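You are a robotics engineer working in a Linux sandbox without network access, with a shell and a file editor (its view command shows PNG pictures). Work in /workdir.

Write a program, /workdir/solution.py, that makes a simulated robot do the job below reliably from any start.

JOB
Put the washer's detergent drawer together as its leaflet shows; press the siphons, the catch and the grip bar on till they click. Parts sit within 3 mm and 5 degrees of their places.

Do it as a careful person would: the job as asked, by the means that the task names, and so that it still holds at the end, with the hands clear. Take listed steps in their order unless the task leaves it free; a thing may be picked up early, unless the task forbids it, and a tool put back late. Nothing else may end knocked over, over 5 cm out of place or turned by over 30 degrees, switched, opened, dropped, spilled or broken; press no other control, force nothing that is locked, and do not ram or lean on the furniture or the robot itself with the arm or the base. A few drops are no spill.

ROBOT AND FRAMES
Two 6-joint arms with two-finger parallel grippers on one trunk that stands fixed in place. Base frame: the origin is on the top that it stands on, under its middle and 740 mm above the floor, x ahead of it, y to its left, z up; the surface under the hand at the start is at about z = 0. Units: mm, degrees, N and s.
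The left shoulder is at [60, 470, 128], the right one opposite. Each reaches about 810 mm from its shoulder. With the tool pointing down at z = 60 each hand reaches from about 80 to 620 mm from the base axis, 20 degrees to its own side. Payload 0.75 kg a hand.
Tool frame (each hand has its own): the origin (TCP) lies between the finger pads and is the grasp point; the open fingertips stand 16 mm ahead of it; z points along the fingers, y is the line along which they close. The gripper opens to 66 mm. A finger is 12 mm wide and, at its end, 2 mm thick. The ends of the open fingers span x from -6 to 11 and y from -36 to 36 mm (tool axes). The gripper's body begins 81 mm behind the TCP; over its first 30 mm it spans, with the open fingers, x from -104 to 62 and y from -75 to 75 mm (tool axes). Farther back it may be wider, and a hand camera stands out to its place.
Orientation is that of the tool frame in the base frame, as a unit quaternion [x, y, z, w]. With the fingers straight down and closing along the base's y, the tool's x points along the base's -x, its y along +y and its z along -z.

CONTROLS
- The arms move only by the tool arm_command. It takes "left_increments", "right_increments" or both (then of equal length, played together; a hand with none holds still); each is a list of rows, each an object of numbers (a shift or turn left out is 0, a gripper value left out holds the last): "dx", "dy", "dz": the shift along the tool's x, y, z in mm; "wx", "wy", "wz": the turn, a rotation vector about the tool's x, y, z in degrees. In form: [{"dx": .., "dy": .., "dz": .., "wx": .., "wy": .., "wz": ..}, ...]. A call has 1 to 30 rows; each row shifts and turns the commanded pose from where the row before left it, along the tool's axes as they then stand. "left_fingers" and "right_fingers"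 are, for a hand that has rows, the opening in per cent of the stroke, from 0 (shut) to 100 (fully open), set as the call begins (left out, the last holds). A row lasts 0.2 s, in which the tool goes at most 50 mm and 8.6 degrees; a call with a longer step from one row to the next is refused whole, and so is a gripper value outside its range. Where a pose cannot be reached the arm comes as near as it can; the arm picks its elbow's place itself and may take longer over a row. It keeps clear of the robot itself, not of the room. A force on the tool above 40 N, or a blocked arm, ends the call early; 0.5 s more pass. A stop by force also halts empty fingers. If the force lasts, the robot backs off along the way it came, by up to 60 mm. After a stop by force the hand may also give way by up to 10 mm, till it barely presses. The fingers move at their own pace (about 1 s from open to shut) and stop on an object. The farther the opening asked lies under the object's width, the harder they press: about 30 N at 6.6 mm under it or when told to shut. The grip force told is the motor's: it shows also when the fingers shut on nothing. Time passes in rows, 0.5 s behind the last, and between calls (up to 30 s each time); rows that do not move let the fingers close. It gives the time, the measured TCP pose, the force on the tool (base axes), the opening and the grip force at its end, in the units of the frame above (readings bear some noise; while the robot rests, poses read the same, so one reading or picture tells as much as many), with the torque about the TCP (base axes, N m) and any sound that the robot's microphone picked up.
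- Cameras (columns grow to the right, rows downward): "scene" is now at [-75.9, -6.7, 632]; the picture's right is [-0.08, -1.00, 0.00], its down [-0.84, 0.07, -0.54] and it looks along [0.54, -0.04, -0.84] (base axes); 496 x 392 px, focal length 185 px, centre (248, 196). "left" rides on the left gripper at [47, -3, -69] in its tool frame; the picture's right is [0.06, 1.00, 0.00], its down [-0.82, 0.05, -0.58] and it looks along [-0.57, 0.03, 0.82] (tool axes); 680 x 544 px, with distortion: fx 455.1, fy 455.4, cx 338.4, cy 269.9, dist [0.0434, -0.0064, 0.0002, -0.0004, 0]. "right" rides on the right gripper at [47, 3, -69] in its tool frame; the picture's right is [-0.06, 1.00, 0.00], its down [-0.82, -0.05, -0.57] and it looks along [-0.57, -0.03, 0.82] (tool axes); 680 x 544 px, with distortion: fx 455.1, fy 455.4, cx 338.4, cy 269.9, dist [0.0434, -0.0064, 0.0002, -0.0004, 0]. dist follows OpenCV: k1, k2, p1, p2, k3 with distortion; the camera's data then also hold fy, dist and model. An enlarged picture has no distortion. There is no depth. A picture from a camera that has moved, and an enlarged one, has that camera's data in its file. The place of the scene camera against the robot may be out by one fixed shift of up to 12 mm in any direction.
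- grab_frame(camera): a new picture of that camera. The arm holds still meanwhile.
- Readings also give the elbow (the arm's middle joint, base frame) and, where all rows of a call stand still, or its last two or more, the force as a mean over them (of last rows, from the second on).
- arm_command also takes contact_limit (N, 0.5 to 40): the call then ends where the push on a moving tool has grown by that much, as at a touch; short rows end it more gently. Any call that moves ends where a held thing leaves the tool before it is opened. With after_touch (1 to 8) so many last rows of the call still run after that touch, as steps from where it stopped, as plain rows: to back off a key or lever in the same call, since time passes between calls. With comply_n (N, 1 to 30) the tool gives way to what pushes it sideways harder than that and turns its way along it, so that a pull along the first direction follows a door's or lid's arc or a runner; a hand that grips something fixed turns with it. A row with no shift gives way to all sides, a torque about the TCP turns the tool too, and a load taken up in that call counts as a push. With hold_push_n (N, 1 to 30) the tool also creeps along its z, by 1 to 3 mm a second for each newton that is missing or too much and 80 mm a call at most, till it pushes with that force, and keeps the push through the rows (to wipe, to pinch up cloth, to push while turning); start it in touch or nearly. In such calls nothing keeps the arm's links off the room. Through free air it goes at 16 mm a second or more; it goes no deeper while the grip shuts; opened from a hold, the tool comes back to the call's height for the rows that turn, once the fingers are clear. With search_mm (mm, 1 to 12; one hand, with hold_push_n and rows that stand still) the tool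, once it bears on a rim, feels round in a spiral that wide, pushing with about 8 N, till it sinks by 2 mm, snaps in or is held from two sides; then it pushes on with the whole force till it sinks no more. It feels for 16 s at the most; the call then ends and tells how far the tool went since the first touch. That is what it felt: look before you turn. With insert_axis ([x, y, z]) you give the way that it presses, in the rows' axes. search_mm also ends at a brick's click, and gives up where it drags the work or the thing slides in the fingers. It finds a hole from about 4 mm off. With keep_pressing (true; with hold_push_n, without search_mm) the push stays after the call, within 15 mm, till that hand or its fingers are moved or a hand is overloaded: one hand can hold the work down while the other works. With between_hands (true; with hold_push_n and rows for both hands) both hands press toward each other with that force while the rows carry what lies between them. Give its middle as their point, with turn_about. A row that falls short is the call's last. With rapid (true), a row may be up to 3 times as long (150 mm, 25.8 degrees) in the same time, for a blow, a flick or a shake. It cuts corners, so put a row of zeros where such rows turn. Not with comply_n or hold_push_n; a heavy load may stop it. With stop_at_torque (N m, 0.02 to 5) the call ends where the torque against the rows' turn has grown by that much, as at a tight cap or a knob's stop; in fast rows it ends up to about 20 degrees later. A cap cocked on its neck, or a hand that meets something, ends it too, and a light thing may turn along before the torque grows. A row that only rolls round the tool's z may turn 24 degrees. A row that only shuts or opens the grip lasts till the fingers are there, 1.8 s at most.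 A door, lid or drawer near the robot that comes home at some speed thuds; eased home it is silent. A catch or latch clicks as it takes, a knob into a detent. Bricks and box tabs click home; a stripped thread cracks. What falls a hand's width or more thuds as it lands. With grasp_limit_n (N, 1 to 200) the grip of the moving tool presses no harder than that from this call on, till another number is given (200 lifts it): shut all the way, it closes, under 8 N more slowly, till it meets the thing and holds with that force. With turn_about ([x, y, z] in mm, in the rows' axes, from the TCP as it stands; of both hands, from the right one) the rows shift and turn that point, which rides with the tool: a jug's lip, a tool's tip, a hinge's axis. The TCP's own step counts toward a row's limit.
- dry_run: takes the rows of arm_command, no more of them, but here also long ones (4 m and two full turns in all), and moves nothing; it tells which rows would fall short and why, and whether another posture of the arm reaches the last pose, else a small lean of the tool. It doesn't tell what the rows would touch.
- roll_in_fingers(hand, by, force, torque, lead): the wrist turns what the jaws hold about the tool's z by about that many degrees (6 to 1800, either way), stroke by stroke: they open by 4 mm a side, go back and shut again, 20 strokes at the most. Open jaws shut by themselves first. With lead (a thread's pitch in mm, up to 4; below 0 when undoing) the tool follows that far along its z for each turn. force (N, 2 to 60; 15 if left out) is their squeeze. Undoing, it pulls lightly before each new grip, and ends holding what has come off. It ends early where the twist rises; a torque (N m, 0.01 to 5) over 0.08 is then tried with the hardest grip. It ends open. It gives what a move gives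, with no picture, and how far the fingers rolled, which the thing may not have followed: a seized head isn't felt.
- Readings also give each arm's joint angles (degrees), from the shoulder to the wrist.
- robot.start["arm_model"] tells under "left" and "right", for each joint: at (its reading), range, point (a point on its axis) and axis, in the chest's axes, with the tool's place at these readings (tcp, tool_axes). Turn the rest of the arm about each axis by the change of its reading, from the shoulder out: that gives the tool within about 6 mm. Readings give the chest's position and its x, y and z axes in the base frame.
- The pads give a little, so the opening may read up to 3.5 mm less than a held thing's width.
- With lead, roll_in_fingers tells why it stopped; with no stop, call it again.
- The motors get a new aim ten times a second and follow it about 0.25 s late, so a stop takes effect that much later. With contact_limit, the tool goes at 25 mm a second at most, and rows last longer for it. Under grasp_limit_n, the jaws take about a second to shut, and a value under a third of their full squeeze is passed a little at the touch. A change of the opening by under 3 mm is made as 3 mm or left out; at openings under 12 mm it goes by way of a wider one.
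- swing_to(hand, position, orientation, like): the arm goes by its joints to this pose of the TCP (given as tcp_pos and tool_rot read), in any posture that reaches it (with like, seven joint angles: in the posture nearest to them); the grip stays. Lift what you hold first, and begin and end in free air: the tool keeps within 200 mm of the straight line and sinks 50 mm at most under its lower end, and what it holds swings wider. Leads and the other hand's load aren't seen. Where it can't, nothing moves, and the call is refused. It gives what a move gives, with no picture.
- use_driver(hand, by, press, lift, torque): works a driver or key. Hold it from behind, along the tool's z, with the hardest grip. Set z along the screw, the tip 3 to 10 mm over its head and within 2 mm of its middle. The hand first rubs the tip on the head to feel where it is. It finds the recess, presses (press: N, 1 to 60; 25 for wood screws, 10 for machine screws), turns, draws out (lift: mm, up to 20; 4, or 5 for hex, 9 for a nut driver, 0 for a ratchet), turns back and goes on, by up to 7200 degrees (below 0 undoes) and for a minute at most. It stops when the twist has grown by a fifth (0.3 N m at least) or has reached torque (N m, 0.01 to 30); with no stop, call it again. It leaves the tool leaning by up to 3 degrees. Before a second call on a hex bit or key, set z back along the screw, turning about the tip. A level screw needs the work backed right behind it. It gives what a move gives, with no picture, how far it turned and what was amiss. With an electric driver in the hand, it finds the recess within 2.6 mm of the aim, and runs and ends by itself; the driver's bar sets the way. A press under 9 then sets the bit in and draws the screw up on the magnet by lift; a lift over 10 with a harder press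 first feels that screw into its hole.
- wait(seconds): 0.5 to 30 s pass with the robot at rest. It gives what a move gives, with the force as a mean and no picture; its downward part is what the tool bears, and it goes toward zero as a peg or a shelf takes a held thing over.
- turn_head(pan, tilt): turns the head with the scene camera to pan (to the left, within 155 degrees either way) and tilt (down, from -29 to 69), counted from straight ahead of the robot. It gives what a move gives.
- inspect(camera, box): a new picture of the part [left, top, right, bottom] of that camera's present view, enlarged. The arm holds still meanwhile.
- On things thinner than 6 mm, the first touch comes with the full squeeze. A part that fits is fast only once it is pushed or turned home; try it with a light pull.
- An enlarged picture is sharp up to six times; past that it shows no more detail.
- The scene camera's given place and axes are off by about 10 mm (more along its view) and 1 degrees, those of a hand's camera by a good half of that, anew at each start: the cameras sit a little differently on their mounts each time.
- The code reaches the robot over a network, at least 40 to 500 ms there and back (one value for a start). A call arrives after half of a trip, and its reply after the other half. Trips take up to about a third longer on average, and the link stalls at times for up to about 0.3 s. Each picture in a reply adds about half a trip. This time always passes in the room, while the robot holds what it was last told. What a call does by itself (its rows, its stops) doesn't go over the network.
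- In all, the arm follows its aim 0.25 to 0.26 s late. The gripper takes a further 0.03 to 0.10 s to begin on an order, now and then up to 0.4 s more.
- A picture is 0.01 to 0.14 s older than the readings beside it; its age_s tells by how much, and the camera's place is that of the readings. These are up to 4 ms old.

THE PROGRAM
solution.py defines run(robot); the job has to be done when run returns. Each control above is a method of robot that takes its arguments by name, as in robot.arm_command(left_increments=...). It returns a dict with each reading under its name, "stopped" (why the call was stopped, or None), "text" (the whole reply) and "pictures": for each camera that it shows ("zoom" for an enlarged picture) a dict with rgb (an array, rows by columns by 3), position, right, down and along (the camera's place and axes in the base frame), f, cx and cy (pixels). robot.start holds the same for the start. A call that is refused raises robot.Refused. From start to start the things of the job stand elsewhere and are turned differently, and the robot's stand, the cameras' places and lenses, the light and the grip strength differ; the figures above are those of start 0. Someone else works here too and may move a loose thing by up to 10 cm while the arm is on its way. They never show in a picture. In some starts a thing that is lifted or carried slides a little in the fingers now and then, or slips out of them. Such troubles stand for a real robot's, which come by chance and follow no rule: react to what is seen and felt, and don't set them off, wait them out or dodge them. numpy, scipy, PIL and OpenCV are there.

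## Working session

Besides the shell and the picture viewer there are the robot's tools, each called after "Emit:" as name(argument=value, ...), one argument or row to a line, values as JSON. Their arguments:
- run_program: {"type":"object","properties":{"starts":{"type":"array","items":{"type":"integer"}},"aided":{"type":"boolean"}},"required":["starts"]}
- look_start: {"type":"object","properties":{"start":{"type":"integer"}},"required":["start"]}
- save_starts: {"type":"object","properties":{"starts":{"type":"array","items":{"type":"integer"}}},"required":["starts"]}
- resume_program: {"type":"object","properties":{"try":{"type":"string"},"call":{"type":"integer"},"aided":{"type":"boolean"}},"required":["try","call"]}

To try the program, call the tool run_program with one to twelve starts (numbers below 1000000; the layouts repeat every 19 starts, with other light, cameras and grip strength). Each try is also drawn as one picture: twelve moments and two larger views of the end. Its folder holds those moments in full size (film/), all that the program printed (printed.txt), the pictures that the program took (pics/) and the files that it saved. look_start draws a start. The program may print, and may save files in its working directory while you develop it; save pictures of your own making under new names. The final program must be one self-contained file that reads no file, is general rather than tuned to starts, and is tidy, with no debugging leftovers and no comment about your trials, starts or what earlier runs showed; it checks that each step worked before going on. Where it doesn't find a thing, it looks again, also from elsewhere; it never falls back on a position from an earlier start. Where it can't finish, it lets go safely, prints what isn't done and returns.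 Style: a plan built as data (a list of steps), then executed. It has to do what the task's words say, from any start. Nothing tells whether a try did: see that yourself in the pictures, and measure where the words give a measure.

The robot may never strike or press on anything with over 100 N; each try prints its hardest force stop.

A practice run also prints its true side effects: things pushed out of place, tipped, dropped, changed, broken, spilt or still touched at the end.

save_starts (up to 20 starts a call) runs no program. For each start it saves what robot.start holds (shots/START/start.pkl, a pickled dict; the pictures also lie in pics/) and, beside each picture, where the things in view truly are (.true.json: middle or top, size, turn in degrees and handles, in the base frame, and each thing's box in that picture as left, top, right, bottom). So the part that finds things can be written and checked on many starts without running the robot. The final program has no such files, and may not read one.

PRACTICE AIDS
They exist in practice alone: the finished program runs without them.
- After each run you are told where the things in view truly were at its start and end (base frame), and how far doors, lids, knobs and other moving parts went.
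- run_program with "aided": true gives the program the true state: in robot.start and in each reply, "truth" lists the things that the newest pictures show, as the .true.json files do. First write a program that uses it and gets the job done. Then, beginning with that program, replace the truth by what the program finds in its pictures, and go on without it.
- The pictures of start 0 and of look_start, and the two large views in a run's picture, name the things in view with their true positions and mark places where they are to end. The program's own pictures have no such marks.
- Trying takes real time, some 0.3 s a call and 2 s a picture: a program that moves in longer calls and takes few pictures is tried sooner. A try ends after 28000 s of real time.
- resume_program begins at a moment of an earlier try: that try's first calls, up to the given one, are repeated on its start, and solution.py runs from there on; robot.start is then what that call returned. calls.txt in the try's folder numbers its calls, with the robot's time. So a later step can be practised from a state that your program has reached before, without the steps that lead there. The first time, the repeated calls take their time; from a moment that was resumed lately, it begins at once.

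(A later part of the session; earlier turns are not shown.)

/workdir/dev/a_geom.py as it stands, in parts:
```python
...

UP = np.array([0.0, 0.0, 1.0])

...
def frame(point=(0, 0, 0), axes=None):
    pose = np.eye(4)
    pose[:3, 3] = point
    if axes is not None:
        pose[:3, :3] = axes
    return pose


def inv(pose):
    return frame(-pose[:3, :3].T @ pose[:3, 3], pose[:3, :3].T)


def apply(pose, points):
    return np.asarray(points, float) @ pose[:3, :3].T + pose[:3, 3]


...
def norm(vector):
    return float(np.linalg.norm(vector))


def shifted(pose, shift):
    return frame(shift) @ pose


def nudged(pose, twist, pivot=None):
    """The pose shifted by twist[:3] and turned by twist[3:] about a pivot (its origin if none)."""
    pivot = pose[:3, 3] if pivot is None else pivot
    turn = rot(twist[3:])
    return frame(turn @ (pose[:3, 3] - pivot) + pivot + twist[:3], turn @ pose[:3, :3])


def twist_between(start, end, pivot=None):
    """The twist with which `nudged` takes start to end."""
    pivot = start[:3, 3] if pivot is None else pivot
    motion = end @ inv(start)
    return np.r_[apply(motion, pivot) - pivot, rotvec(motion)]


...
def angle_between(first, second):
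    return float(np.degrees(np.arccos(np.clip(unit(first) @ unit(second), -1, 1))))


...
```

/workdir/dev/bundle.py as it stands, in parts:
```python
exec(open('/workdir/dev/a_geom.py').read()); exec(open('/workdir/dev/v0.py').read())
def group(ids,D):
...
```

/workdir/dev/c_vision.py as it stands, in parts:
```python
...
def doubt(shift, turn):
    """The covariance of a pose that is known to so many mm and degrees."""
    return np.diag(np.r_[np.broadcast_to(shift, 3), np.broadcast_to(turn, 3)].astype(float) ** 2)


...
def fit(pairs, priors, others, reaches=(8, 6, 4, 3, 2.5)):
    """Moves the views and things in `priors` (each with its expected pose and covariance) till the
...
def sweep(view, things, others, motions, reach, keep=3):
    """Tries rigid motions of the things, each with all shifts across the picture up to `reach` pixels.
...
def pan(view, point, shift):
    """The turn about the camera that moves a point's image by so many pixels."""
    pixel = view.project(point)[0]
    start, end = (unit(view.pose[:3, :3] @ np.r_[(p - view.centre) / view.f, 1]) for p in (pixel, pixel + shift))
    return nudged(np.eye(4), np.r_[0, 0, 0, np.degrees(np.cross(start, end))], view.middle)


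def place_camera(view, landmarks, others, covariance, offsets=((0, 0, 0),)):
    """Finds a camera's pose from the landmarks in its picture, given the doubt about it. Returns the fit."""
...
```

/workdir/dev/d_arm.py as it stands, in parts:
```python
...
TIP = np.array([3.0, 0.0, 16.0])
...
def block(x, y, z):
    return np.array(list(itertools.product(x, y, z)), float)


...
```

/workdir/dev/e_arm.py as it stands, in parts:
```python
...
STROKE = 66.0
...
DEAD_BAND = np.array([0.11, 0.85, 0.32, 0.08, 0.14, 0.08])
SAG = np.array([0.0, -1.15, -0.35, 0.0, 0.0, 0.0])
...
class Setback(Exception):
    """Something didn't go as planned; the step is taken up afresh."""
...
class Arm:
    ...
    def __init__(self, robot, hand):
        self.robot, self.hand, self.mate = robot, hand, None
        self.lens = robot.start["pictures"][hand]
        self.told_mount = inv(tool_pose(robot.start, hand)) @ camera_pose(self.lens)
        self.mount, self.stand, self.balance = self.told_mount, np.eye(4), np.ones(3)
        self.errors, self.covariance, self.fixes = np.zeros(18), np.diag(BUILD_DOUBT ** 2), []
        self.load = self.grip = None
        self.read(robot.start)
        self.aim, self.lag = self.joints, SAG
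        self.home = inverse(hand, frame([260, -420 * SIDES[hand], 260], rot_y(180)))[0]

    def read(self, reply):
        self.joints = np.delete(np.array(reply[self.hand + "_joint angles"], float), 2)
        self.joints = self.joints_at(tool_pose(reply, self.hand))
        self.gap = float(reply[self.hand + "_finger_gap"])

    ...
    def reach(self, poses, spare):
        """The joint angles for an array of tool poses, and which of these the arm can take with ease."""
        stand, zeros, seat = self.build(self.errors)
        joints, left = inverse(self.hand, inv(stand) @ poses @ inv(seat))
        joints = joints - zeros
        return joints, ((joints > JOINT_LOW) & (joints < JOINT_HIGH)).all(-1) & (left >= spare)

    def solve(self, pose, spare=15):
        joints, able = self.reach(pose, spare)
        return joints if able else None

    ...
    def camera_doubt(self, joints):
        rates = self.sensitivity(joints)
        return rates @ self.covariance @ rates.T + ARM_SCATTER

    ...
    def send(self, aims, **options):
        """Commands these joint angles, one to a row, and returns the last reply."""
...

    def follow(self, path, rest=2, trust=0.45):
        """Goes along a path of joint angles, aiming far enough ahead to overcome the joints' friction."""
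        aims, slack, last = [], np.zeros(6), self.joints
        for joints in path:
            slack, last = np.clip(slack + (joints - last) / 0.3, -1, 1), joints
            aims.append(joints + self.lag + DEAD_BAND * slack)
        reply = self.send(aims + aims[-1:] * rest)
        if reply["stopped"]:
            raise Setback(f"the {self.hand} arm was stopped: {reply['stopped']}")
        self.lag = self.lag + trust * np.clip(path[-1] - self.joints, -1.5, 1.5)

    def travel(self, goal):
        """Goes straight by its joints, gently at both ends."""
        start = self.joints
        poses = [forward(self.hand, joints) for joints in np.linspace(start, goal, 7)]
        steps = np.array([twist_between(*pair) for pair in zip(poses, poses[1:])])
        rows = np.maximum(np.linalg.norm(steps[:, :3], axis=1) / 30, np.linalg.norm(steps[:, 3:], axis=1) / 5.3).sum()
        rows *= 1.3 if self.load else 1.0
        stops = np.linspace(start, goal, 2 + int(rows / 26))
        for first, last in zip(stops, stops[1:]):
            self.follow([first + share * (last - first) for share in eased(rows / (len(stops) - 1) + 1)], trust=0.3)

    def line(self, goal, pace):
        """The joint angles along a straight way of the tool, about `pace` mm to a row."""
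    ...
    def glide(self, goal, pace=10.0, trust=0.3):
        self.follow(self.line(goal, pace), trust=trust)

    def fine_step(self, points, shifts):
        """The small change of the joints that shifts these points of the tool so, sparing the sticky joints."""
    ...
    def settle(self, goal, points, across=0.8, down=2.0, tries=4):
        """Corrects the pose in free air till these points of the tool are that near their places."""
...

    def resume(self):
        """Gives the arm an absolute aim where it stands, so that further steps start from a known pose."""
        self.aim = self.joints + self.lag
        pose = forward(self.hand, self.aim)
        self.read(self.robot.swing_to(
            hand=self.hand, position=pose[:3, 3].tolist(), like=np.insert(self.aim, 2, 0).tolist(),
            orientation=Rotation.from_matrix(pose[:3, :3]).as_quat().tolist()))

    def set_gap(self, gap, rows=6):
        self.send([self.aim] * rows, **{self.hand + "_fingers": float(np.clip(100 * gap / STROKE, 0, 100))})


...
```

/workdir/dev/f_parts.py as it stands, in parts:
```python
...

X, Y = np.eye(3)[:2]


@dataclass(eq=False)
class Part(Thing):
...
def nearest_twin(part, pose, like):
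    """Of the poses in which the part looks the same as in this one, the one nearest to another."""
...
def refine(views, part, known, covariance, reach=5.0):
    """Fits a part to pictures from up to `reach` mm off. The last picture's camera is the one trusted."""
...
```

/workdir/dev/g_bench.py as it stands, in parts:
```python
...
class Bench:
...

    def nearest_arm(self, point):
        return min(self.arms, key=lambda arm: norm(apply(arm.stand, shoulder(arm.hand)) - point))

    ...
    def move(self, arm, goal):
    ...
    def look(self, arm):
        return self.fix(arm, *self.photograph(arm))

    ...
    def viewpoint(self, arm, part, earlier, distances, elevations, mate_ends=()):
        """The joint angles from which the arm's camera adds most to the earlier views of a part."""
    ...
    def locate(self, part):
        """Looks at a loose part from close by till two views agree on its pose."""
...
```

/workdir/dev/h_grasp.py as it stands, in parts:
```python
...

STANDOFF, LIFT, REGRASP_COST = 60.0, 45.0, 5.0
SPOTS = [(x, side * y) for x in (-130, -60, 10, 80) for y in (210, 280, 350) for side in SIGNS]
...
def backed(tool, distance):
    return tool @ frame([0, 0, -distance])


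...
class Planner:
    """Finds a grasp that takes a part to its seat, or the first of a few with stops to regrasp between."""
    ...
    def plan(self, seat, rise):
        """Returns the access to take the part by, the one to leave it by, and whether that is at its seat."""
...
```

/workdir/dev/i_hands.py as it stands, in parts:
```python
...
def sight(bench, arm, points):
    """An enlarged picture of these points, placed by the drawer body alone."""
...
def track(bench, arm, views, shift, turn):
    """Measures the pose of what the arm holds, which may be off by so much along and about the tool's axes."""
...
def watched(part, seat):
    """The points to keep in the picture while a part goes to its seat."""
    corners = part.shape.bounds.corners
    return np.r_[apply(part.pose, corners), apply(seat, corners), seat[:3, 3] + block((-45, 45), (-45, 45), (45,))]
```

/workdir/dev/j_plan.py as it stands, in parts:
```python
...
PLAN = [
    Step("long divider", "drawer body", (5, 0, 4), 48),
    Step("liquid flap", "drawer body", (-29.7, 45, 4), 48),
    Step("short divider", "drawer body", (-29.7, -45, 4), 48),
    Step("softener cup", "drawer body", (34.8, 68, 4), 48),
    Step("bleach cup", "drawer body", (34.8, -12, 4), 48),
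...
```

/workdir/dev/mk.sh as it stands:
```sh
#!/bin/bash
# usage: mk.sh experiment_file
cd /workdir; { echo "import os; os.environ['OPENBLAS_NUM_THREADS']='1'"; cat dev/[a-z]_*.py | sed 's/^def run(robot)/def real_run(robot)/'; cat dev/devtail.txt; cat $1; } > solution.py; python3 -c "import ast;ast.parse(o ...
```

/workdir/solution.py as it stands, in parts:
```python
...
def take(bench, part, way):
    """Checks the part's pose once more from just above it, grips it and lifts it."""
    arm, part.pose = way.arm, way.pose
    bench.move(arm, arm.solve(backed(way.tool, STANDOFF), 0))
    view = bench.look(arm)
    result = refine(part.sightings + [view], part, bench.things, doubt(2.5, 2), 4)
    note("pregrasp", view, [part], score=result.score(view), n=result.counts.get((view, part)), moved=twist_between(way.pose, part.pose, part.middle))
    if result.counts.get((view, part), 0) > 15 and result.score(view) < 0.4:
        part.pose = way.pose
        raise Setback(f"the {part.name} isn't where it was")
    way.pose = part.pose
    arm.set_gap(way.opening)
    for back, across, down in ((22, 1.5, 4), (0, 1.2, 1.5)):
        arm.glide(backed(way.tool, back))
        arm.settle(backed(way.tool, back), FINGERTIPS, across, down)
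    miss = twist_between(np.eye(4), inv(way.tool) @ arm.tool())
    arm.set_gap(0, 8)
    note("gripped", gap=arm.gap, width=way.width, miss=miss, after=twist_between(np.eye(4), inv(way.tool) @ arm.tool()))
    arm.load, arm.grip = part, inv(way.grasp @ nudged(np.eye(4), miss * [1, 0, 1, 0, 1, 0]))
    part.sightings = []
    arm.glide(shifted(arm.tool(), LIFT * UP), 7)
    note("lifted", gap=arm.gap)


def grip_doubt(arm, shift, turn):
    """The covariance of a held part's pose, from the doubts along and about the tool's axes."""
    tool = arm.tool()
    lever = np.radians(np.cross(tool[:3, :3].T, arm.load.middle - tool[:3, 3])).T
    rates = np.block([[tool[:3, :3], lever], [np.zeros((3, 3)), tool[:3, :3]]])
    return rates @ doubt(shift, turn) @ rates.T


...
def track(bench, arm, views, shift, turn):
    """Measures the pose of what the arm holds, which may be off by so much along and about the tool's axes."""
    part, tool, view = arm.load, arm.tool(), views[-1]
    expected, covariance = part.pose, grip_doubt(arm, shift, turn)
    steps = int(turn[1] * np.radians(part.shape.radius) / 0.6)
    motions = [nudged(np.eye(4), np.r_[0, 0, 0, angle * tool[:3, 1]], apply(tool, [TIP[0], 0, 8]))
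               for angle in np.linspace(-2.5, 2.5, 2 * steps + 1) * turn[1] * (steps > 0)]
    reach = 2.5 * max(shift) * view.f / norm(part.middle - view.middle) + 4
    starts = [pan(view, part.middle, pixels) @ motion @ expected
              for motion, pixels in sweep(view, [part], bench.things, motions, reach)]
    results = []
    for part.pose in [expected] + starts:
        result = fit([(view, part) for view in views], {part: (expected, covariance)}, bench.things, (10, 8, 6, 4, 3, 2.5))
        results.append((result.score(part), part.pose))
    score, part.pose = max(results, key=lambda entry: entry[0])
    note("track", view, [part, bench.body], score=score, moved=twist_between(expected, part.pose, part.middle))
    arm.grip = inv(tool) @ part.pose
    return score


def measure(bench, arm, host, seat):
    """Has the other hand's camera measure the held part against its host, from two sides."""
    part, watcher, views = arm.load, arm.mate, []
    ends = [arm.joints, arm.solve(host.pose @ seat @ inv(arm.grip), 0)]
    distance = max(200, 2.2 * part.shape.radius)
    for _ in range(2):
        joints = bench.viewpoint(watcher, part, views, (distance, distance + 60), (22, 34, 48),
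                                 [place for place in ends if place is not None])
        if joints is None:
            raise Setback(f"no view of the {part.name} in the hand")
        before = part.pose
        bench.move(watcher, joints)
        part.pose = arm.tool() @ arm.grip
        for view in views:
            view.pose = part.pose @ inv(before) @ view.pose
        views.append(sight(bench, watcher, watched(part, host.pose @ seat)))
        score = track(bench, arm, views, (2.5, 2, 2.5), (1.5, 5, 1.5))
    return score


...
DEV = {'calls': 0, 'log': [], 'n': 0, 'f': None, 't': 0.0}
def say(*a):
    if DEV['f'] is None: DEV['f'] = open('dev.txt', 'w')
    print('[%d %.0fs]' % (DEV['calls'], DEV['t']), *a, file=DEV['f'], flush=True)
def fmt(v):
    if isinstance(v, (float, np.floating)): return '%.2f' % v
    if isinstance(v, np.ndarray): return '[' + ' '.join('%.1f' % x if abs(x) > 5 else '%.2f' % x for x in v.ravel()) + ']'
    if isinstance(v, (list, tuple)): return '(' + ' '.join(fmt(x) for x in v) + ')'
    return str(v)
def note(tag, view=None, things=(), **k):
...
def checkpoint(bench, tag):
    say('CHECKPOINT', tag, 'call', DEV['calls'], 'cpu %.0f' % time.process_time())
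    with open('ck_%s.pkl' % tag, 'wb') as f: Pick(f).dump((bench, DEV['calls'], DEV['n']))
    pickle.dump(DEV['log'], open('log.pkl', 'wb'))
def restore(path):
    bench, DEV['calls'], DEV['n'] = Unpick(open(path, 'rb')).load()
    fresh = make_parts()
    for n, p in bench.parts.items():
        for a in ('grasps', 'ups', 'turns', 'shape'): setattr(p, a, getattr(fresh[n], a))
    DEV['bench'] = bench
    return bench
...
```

```bash
cd /workdir; python3 - <<'E'
p='dev/e_arm.py'; s=open(p).read()
a=s.index("    def follow(self"); b=s.index("    def travel")
s=s[:a]+'''    def follow(self, path, trust=0.45, onward=False, **options):
        """Goes along a path of joint angles, aiming far enough ahead to overcome the joints' friction.
        The path starts where the arm stands or, going `onward`, where its last path was to end."""
        if not onward:
            self.goal, self.slack = self.joints, np.zeros(6)
        aims = []
        for joints in path:
            self.goal, self.slack = joints, np.clip(self.slack + (joints - self.goal) / 0.3, -1, 1)
            aims.append(joints + self.lag + DEAD_BAND * self.slack)
        reply = self.send(aims + aims[-1:] * min(2, -len(aims) % 30), **options)
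        if reply["stopped"]:
            raise Setback(f"the {self.hand} arm was stopped: {reply['stopped']}")
        self.lag = self.lag + trust * np.clip(path[-1] - self.joints, -1.5, 1.5)

'''+s[b:]
s=s.replace("        self.aim, self.lag = self.joints, SAG\n","        self.aim, self.goal, self.lag, self.slack = self.joints, self.joints, SAG, np.zeros(6)\n")
s=s.replace('''    def resume(self):''','''    def wiggle(self, points, shifts, drop, radius, rows=30):
        """Goes on downward while these points of the tool shift so and run round in small circles."""
        start, tool = self.goal, self.tool()
        down = self.reach(shifted(tool, -drop * UP), 0)[0] - self.reach(tool, 0)[0]
        aside, along_x, along_y = (self.fine_step(points, shift) for shift in (shifts, X, Y))
        path = []
        for row in range(1, rows + 1):
            size, angle = radius * min(1, row / 3, (rows - row) / 2), row * np.pi / 4
            path.append(start + down * row / rows + aside * min(1, row / 3)
                        + size * (np.cos(angle) * along_x + np.sin(angle) * along_y))
        self.follow(path, 0, onward=True)

    def resume(self):''')
open(p,'w').write(s)
p='dev/a_geom.py'; s=open(p).read()
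s=s.replace("UP = np.array([0.0, 0.0, 1.0])","X, Y, UP = np.eye(3)")
open(p,'w').write(s)
p='dev/f_parts.py'; s=open(p).read()
s=s.replace("X, Y = np.eye(3)[:2]\n\n\n","")
open(p,'w').write(s)
E
cat > /tmp/x2.txt <<'E'
def dev_run(robot):
    k = min((0, 1, 3, 7), key=lambda s: abs(pickle.load(open(f'/workdir/runs/022_start{s}/log.pkl', 'rb'))[-2][3]['time_s'] - robot.start.get('time_s', 0))) if 0 else START
    b = restore(f'/workdir/runs/022_start{k}/ck_hover.pkl')
    step = PLAN[0]; part = b.parts[step.part]; host = b.body; seat = host.pose @ frame(step.seat)
    arm = [a for a in b.arms if a.load][0]
    ends = np.array([[0, -126, 0], [0, 126, 0.]])
    def rel(): return (apply(inv(seat) @ part.pose, ends) - ends)
    def see():
        v = sight(b, arm.mate, watched(part, seat)); track(b, arm, [v], (1, .4, 1), (.3, 1.5, .3))
    for trial, radius in enumerate((1.2, 1.2, 2, 2)):
        goal = lambda h: shifted(seat, [0, 0, h]) @ inv(arm.grip)
        arm.glide(goal(57), 5); arm.glide(goal(52), 2); arm.settle(goal(52), apply(arm.grip, ends), 0.8, 2, 3)
        arm.glide(shifted(arm.tool(), -2 * UP), 1, 0)
        see(); say('TRY', radius, 'seen', fmt(rel()))
        for n in range(6):
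            r = rel(); miss = -r * [1, 1, 0]
            arm.wiggle(apply(arm.grip, ends), np.clip(miss, -1.5, 1.5), 2.5, radius)
            m = rel(); see(); say('  W', n, 'model', fmt(m), 'seen', fmt(rel()), 'F', DEV['log'][-2][3][arm.hand + '_wrist_force'])
            if rel()[:, 2].max() < 42 or np.ptp(rel()[:, 2]) > 11: break
        arm.follow(arm.line(shifted(arm.tool(), UP * (57 - rel()[:, 2].min())), 4), trust=0); see()
E
echo "START=0" >> /tmp/x2.txt; dev/mk.sh /tmp/x2.txt
```

```text
(no output)
```

Emit:
resume_program(
  try="022_start0",
  call=60,
)

```text
start 0: the program ran to its end; ended at 332 s after 59 calls; force stops 0; side effects: drawer long is still touched; picture: runs/023_start0/film.png
truly, at the start (base frame, mm): long divider middle [251.0, 0.0, 33.0], turned -90.0 degrees; short divider middle [259.0, 310.0, 40.0], turned -90.0 degrees; liquid flap middle [319.0, 310.0, 40.0], turned -90.0 degrees; softener cup middle [343.0, -392.0, 39.0], turned -58.0 degrees; bleach cup middle [400.0, -258.0, 39.0], turned -94.0 degrees; front panel middle [449.0, 239.0, 46.0], turned -90.0 degrees; softener siphon middle [427.0, -345.0, 22.0], turned -104.0 degrees; bleach siphon middle [529.0, -379.0, 22.0], turned 24.0 degrees; release catch middle [233.0, -298.0, 18.0], turned 58.0 degrees; grip bar middle [419.0, 287.0, 17.0], turned -104.0 degrees; drawer body middle [389.0, 3.0, 37.0], turned -90.0 degrees; detergent drawer board middle [379.0, 10.0, 12.0], turned -90.0 degrees; detergent drawer leaflet middle [649.0, 10.0, 133.0], turned -90.0 degrees
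truly, at the end (base frame, mm): long divider middle [390.0, -2.0, 94.0], turned -89.0 degrees; short divider middle [259.0, 310.0, 40.0], turned -90.0 degrees; liquid flap middle [319.0, 310.0, 40.0], turned -90.0 degrees; softener cup middle [343.0, -392.0, 39.0], turned -58.0 degrees; bleach cup middle [400.0, -258.0, 39.0], turned -94.0 degrees; front panel middle [449.0, 238.0, 46.0], turned -90.0 degrees; softener siphon middle [427.0, -345.0, 22.0], turned -104.0 degrees; bleach siphon middle [529.0, -379.0, 22.0], turned 24.0 degrees; release catch middle [233.0, -298.0, 18.0], turned 58.0 degrees; grip bar middle [419.0, 287.0, 17.0], turned -104.0 degrees; drawer body middle [389.0, -1.0, 37.0], turned -89.0 degrees; detergent drawer board middle [379.0, 10.0, 12.0], turned -90.0 degrees; detergent drawer leaflet middle [649.0, 10.0, 133.0], turned -90.0 degrees
```

```bash
cd /workdir; grep -v "sight\|_track" runs/023*/dev.txt | cut -c1-200
```

```text
[65 180s] TRY 1.2 seen [-1.05 1.09 49.6 0.04 1.09 50.1]
[67 188s]   W 0 model [-1.50 -0.49 48.4 -1.18 -0.49 47.8] seen [-1.57 0.23 47.4 -1.07 0.23 48.0] F [0.1, 0.2, 3.2]
[69 195s]   W 1 model [-0.80 0.72 38.2 -0.80 0.70 41.4] seen [-0.75 1.31 38.6 -0.76 1.30 41.2] F [-0.9, 0.9, 0.6]
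[76 205s] TRY 1.2 seen [-0.22 0.06 50.3 -0.07 0.06 50.3]
[78 213s]   W 0 model [-0.04 1.37 45.7 0.06 1.37 46.1] seen [-0.08 1.74 45.2 0.17 1.74 46.0] F [-1.7, 2.8, -0.1]
[80 220s]   W 1 model [-1.58 0.06 41.5 -2.48 0.04 43.7] seen [-1.80 1.02 42.8 -2.13 1.02 42.8] F [-3.8, 5.2, 0.3]
[82 228s]   W 2 model [-1.13 -0.55 41.8 -0.71 -0.55 40.0] seen [-1.69 -0.88 40.3 -0.75 -0.88 41.9] F [-1.8, 1.9, 1.8]
[88 236s] TRY 2 seen [-0.65 0.10 52.0 -0.53 0.10 53.0]
[90 243s]   W 0 model [-0.81 1.12 49.8 -0.84 1.12 50.7] seen [-0.87 1.28 50.1 -0.96 1.28 50.4] F [-1.6, 2.2, 1.1]
[92 251s]   W 1 model [0.45 -0.53 49.0 1.02 -0.54 48.0] seen [0.26 -0.92 48.6 0.90 -0.92 47.9] F [-0.5, 0.1, 1.4]
[94 258s]   W 2 model [1.45 -0.40 46.8 0.22 -0.41 46.1] seen [0.89 -0.68 45.8 0.81 -0.68 46.2] F [2.5, -2.2, 3.0]
[96 266s]   W 3 model [-1.73 0.92 41.6 -0.70 0.91 43.3] seen [-1.01 1.41 42.5 -0.16 1.40 41.9] F [-0.2, 1.2, 1.9]
[98 273s]   W 4 model [0.23 -0.06 40.3 0.32 -0.07 39.3] seen [-0.18 1.28 41.0 -0.56 1.28 40.9] F [-0.1, 1.5, 1.8]
[105 283s] TRY 2 seen [0.62 -1.29 53.9 1.68 -1.30 51.9]
[107 291s]   W 0 model [-0.30 2.14 48.6 -1.45 2.14 48.4] seen [0.21 2.39 48.0 -1.58 2.39 48.3] F [0.6, 0.1, 0.9]
[109 298s]   W 1 model [-0.85 1.53 46.5 -0.72 1.52 44.2] seen [-0.98 1.89 46.8 -0.28 1.88 43.8] F [-1.1, 1.6, 1.5]
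[111 306s]   W 2 model [-0.20 1.02 44.7 0.54 1.02 43.2] seen [-0.62 1.47 45.1 0.72 1.46 43.1] F [0.8, 0.8, 0.9]
[113 313s]   W 3 model [1.39 -0.74 43.7 0.22 -0.77 39.8] seen [0.56 -0.27 43.1 -1.15 -0.28 43.3] F [1.7, -1.1, 2.3]
[115 321s]   W 4 model [-1.64 0.60 40.3 -0.42 0.59 41.2] seen [0.70 1.78 42.4 1.11 1.74 37.8] F [-2.2, 2.2, 0.7]
[117 328s]   W 5 model [0.05 1.77 39.5 -0.26 1.75 36.1] seen [1.06 2.88 38.9 0.93 2.88 37.6] F [-4.6, 5.4, 0.9]
```

```bash
cd /workdir; cat > dev/i_hands.py <<'E'


# ---------------------------------------------------------------- taking and leaving parts

FINGERTIPS = np.array([TIP + 8 * X, TIP - 8 * X])


def take(bench, part, way):
    """Checks the part's pose once more from just above it, grips it and lifts it."""
    arm, part.pose = way.arm, way.pose
    bench.move(arm, arm.solve(backed(way.tool, STANDOFF), 0))
    view = bench.look(arm)
    result = refine(part.sightings + [view], part, bench.things, doubt(2.5, 2), 4)
    note("pregrasp", view, [part], score=result.score(view), n=result.counts.get((view, part)), moved=twist_between(way.pose, part.pose, part.middle))
    if result.counts.get((view, part), 0) > 15 and result.score(view) < 0.4:
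        part.pose = way.pose
        raise Setback(f"the {part.name} isn't where it was")
    way.pose = part.pose
    arm.set_gap(way.opening)
    for back, across, down in ((22, 1.5, 4), (0, 1.2, 1.5)):
        arm.glide(backed(way.tool, back))
        arm.settle(backed(way.tool, back), FINGERTIPS, across, down)
    miss = twist_between(np.eye(4), inv(way.tool) @ arm.tool())
    arm.set_gap(0, 8)
    note("gripped", gap=arm.gap, width=way.width, miss=miss, after=twist_between(np.eye(4), inv(way.tool) @ arm.tool()))
    part.sightings = []
    if not max(0.8, way.width - 4) < arm.gap < way.width + 2.5:
        let_go(arm, way.opening)
        raise Setback(f"the fingers didn't close on the {part.name} as they should")
    arm.load, arm.grip = part, inv(way.grasp @ nudged(np.eye(4), miss * [1, 0, 1, 0, 1, 0]))
    arm.glide(shifted(arm.tool(), LIFT * UP), 7)
    note("lifted", gap=arm.gap)


def let_go(arm, opening):
    """Opens the fingers and draws them back the way they point."""
    arm.load = None
    arm.set_gap(opening)
    arm.glide(backed(arm.tool(), 25), 5, 0)
    arm.glide(backed(arm.tool(), STANDOFF - 25))
    arm.set_gap(STROKE, 4)


def grip_doubt(arm, shift, turn):
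    """The covariance of a held part's pose, from the doubts along and about the tool's axes."""
    tool = arm.tool()
    lever = np.radians(np.cross(tool[:3, :3].T, arm.load.middle - tool[:3, 3])).T
    rates = np.block([[tool[:3, :3], lever], [np.zeros((3, 3)), tool[:3, :3]]])
    return rates @ doubt(shift, turn) @ rates.T


def track(bench, arm, views, shift, turn):
    """Measures the pose of what the arm holds, which may be off by so much along and about the tool's axes."""
    part, tool, view = arm.load, arm.tool(), views[-1]
    expected, covariance = part.pose, grip_doubt(arm, shift, turn)
    steps = int(turn[1] * np.radians(part.shape.radius) / 0.6)
    motions = [nudged(np.eye(4), np.r_[0, 0, 0, angle * tool[:3, 1]], apply(tool, [TIP[0], 0, 8]))
               for angle in np.linspace(-2.5, 2.5, 2 * steps + 1) * turn[1] * (steps > 0)]
    reach = 2.5 * max(shift) * view.f / norm(part.middle - view.middle) + 4
    starts = [pan(view, part.middle, pixels) @ motion @ expected
              for motion, pixels in sweep(view, [part], bench.things, motions, reach)]
    results = []
    for part.pose in [expected] + starts:
        result = fit([(view, part) for view in views], {part: (expected, covariance)}, bench.things, (10, 8, 6, 4, 3, 2.5))
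        results.append((result.score(part), part.pose))
    score, part.pose = max(results, key=lambda entry: entry[0])
    note("track", view, [part, bench.body], score=score, moved=twist_between(expected, part.pose, part.middle))
    arm.grip = inv(tool) @ part.pose
    return score


def set_down(bench, way):
    """Puts the held part down on a free spot, to take it again in another way."""
    arm, part = way.arm, way.arm.load
    bench.move(arm, arm.solve(shifted(way.tool, LIFT * UP), 0))
    picture, joints = bench.photograph(arm)
    track(bench, arm, [bench.view(arm, joints, picture)], (2.5, 1, 2.5), (1, 5, 1))
    goal = nearest_twin(part, way.pose, part.pose) @ inv(arm.grip)
    arm.glide(shifted(goal, 8 * UP))
    arm.glide(goal, 2, 0)
    let_go(arm, way.opening)


# ---------------------------------------------------------------- fitting a part into its seat

class Fitting:
    """Steers the part that an arm holds into its seat, while the other hand's camera watches."""

    def __init__(self, bench, step, way):
        self.bench, self.step, self.way = bench, step, way
        self.arm, self.part, self.host = way.arm, bench.parts[step.part], bench.find(step.host)
        corners = self.part.shape.bounds.corners
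        self.feet = corners[corners[:, 2] == corners[:, 2].min()]
        self.view = None

    @property
    def seat(self):
        return nearest_twin(self.part, self.host.pose @ frame(self.step.seat), self.part.pose)

    @property
    def miss(self):
        """From each of the part's lower corners to its place."""
        return apply(self.seat, self.feet) - apply(self.part.pose, self.feet)

    @property
    def height(self):
        return -self.miss[:, 2].min()

    def goal(self, height):
        return shifted(self.seat, height * UP) @ inv(self.arm.grip)

    def photograph(self, arm):
        corners, seat = self.part.shape.bounds.corners, self.seat
        around = seat[:3, 3] + block((-45, 45), (-45, 45), (45,))
        picture, joints = self.bench.photograph(arm, np.r_[apply(self.part.pose, corners), apply(seat, corners), around])
        return self.bench.view(arm, joints, picture), joints

    def sight(self, arm):
        """An enlarged picture from a camera that has moved, placed by the drawer body."""
        view, joints = self.photograph(arm)
        expected, bench = view.pose, self.bench
        score = place_camera(view, [bench.body], bench.things, 2 * arm.camera_doubt(joints) + doubt((1.5, 1.5, 0), 0)).score(view)
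        note("sight", score=score, off=twist_between(expected, view.pose, self.part.middle))
        return view

    def watch(self):
        """Another picture from where the watching camera stands; it shows if the body has slid."""
        view, bench = self.photograph(self.arm.mate)[0], self.bench
        view.pose, before = self.view.pose, bench.body.pose
        score = fit([(view, bench.body)], {bench.body: (before, doubt((2, 2, 0.01), (0.01, 0.01, 1)))}, bench.things,
                    (16, 12, 8, 6, 4, 3, 2.5)).score(view)
        bench.place_fitted()
        note("watch", score=score, body=twist_between(before, bench.body.pose))
        self.view = view

    def see(self):
        self.watch()
        track(self.bench, self.arm, [self.view], (1, 0.6, 1), (0.4, 1.5, 0.4))
        note("  at", miss=self.miss[[0, 3]].ravel(), pressed=self.pressed)

    def measure(self):
        """Measures the held part against its host from two sides."""
        bench, arm, part, views = self.bench, self.arm, self.part, []
        ends = [place for place in (arm.joints, arm.solve(self.goal(0), 0)) if place is not None]
        distance = max(200, 2.2 * part.shape.radius)
        for _ in range(2):
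            joints = bench.viewpoint(arm.mate, part, views, (distance, distance + 60), (22, 34, 48), ends)
            if joints is None:
                raise Setback(f"no view of the {part.name} in the hand")
            before = part.pose
            bench.move(arm.mate, joints)
            for view in views:
                view.pose = part.pose @ inv(before) @ view.pose
            self.view = self.sight(arm.mate)
            views.append(self.view)
            score = track(bench, arm, views, (2.5, 2, 2.5), (1.5, 5, 1.5))
        if score < 0.4:
            raise Setback(f"the {part.name} isn't seen in the hand")
        if self.host is not bench.body:
            was = self.host.pose
            result = fit([(view, self.host) for view in views], {self.host: (self.host.pose, doubt(0.7, 0.5))}, bench.things, (6, 4, 3, 2.5))
            self.host.on_body = inv(bench.body.pose) @ self.host.pose
            note("host", self.view, [self.host], score=result.score(self.host), moved=twist_between(was, self.host.pose, self.seat[:3, 3]))

    @property
    def pressed(self):
        """How far the tool stays above where it is sent."""
        return self.arm.tool()[2, 3] - self.arm.tool(self.arm.goal)[2, 3]

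    def come_to(self, height):
        """Brings the part level and over its seat at that height, from above."""
        arm = self.arm
        arm.glide(self.goal(height + 2.5), 3)
        arm.settle(self.goal(height + 2.5), apply(arm.grip, self.feet), 0.8, 2, 3)
        arm.glide(shifted(arm.tool(), (height + self.miss[:, 2].max()) * UP), 1, 0)

    def pass_lip(self, lip):
        """Feels the part past an edge that lies so high over its seat; tells whether it went in."""
        arm, stalls = self.arm, 0
        while self.height > lip - 3:
            before = self.height
            if stalls > 2 or np.ptp(self.miss[:, 2]) > 11:
                return False
            arm.wiggle(apply(arm.grip, self.feet), np.clip(self.miss * [1, 1, 0], -1.2, 1.2),
                       np.clip(3.5 - self.pressed, 0.5, 2.5), 1.0 + 0.5 * stalls)
            self.see()
            stalls += self.height > before - 1
        return True

    def lower(self, height):
        """Goes straight on down, between the guides that the part has entered."""
        arm = self.arm
        arm.follow(arm.line(self.goal(height), 3), 0)
        self.see()

    def enter(self):
        """Gets the part past all the edges on the way to its seat."""
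        first = self.step.lips[0]
        self.come_to(first + 1.5)
        self.see()
        for lip in self.step.lips:
            if self.height > lip + 8:
                self.lower(lip + 3)
            if not self.pass_lip(lip):
                return False
        return True

    def insert(self):
        arm, top = self.arm, self.step.lips[0]
        self.bench.move(arm, arm.solve(shifted(self.way.tool, (top + RISE) * UP), 0))
        arm.glide(self.goal(top + 14))
        self.measure()
        for _ in range(4):
            if self.enter():
                return
            note("retry")
            arm.glide(shifted(arm.tool(), (top + 10 + self.miss[:, 2].max()) * UP), 4, 0)
            self.see()
        raise Setback(f"the {self.part.name} doesn't go in")

    def check(self):
        """Looks at the part with both cameras once it is let go; returns how far it is off, in mm and degrees."""
        bench, part = self.bench, self.part
        self.watch()
        views = [self.sight(self.arm), self.view]
        part.on_body = None
        result = refine(views, part, bench.things, doubt(2, 2), 3)
        off = twist_between(self.seat, part.pose, part.middle)
        note("check", views[0], [part, bench.body], score=result.score(part), off=off)
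        note("check", views[1], [part, bench.body])
        part.on_body = inv(bench.body.pose) @ part.pose
        return off
E
cat > dev/j_plan.py <<'E'


# ---------------------------------------------------------------- the plan

@dataclass(frozen=True)
class Step:
    """A part, what it goes on, its seat there, the heights over that seat of the edges that it has to
    get past, and whether it is pressed on till it clicks."""
    part: str
    host: str
    seat: tuple
    lips: tuple
    clicks: bool = False


PLAN = [
    Step("long divider", "drawer body", (5, 0, 4), (48, 44)),
    Step("liquid flap", "drawer body", (-29.7, 45, 4), (48, 44)),
    Step("short divider", "drawer body", (-29.7, -45, 4), (48, 44)),
    Step("softener cup", "drawer body", (34.8, 68, 4), (48, 12)),
    Step("bleach cup", "drawer body", (34.8, -12, 4), (48, 12)),
    Step("softener siphon", "softener cup", (0, 0, 6), (32,), clicks=True),
    Step("bleach siphon", "bleach cup", (0, 0, 6), (32,), clicks=True),
    Step("release catch", "drawer body", (35, -85, 36), (12,), clicks=True),
    Step("front panel", "drawer body", (0, 144.5, 0), (52, 50)),
    Step("grip bar", "front panel", (0, 0, 66), (8,), clicks=True),
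]


def fetch(bench, step):
    """Gets the step's part into a hand, held so that it can be fitted; returns how it is to be left."""
    part = bench.parts[step.part]
    for _ in range(4):
        bench.locate(part)
        seat = bench.find(step.host).pose @ frame(step.seat)
        way, leave, final = Planner(bench, part).plan(seat, step.lips[0] + RISE)
        note("plan", part=part.name, hand=way.arm.hand, final=final, leans=[angle_between(w.tool[:3, 2], -UP) for w in (way, leave)], width=way.width, joints=leave.arm.solve(leave.tool, 0))
        take(bench, part, way)
        if final:
            return leave
        set_down(bench, leave)
    raise Setback(f"the {part.name} can't be taken the right way")
E
python3 - <<'E'
p='/workdir/dev/h_grasp.py'; s=open(p).read()
s=s.replace("STANDOFF, LIFT, REGRASP_COST = 60.0, 45.0, 5.0","STANDOFF, LIFT, RISE, REGRASP_COST = 60.0, 45.0, 28.0, 5.0")
open(p,'w').write(s)
p='/workdir/dev/g_bench.py'; s=open(p).read()
s=s.replace('''    def nearest_arm(''','''    def find(self, name):
        return self.parts.get(name, self.body)

    def place_fitted(self):
        """Takes the fitted parts along with the drawer body."""
        for part in self.parts.values():
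            if part.on_body is not None:
                part.pose = self.body.pose @ part.on_body

    def nearest_arm(''')
open(p,'w').write(s)
E
cat > /tmp/x5.txt <<'E'
def do_step(b, step):
    say('STEP', step.part)
    f = Fitting(b, step, fetch(b, step)); f.insert(); arm = f.arm
    if step.clicks:
        checkpoint(b, 'in_' + step.part.replace(' ', '_'))
        if f.height > 9: f.lower(6)
        for n in range(14):
            arm.wiggle(apply(arm.grip, f.feet), 0 * X, 2, 0, 5); r = DEV['log'][-1][3]
            say('press h %.1f pressed %.1f' % (f.height, f.pressed), 'F', r[arm.hand + '_wrist_force'], [k for k in r if k not in ('text',) and 'left' not in k and 'right' not in k] if n == 0 else '')
            if 'click' in r['text'] or r[arm.hand + '_wrist_force'][2] > 32: say(r['text'][-300:]); break
        f.see()
        arm.follow([arm.joints], 0)
    else:
        f.lower(-1)
    let_go(arm, f.way.opening)
    f.check()
    b.move(arm, arm.home)
    checkpoint(b, step.part.replace(' ', '_'))
def dev_run(robot):
    b = restore(f'/workdir/runs/022_start{START}/ck_survey.pkl')
    for step in PLAN: do_step(b, step)
E
echo "START=0" >> /tmp/x5.txt; dev/mk.sh /tmp/x5.txt
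```

```text
(no output)
```

Emit:
resume_program(
  try="022_start0",
  call=41,
)

```text
start 0: the program ran to its end; ended at 828 s after 256 calls; force stops 0; side effects: drawer softener is still touched; picture: runs/024_start0/film.png
truly, at the start (base frame, mm): long divider middle [251.0, 0.0, 33.0], turned -90.0 degrees; short divider middle [259.0, 310.0, 40.0], turned -90.0 degrees; liquid flap middle [319.0, 310.0, 40.0], turned -90.0 degrees; softener cup middle [343.0, -392.0, 39.0], turned -58.0 degrees; bleach cup middle [400.0, -258.0, 39.0], turned -94.0 degrees; front panel middle [449.0, 239.0, 46.0], turned -90.0 degrees; softener siphon middle [427.0, -345.0, 22.0], turned -104.0 degrees; bleach siphon middle [529.0, -379.0, 22.0], turned 24.0 degrees; release catch middle [233.0, -298.0, 18.0], turned 58.0 degrees; grip bar middle [419.0, 287.0, 17.0], turned -104.0 degrees; drawer body middle [389.0, 3.0, 37.0], turned -90.0 degrees; detergent drawer board middle [379.0, 10.0, 12.0], turned -90.0 degrees; detergent drawer leaflet middle [649.0, 10.0, 133.0], turned -90.0 degrees
truly, at the end (base frame, mm): long divider middle [389.0, 2.0, 39.0], turned -91.0 degrees; short divider middle [358.0, -3.0, 17.0], turned -1.0 degrees; liquid flap middle [358.0, 47.0, 46.0], turned -1.0 degrees; softener cup middle [422.0, 78.0, 92.0], turned 88.0 degrees; bleach cup middle [400.0, -258.0, 39.0], turned -94.0 degrees; front panel middle [449.0, 239.0, 46.0], turned -90.0 degrees; bleach siphon middle [529.0, -379.0, 22.0], turned 24.0 degrees; release catch middle [233.0, -298.0, 18.0], turned 58.0 degrees; grip bar middle [419.0, 287.0, 17.0], turned -104.0 degrees; drawer body middle [388.0, 6.0, 37.0], turned -91.0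 degrees; detergent drawer board middle [379.0, 10.0, 12.0], turned -90.0 degrees; detergent drawer leaflet middle [649.0, 10.0, 133.0], turned -90.0 degrees
Traceback (most recent call last):
  File "solution.py", line 1968, in run
    try: dev_run(robot)
         ~~~~~~~^^^^^^^
  File "solution.py", line 1991, in dev_run
    for step in PLAN: do_step(b, step)
                      ~~~~~~~^^^^^^^^^
  File "solution.py", line 1973, in do_step
    f = Fitting(b, step, fetch(b, step)); f.insert(); arm = f.arm
                                          ~~~~~~~~^^
  File "solution.py", line 1845, in insert
    raise Setback(f"the {self.part.name} doesn't go in")
<run_path>.Setback: the softener cup doesn't go in
```

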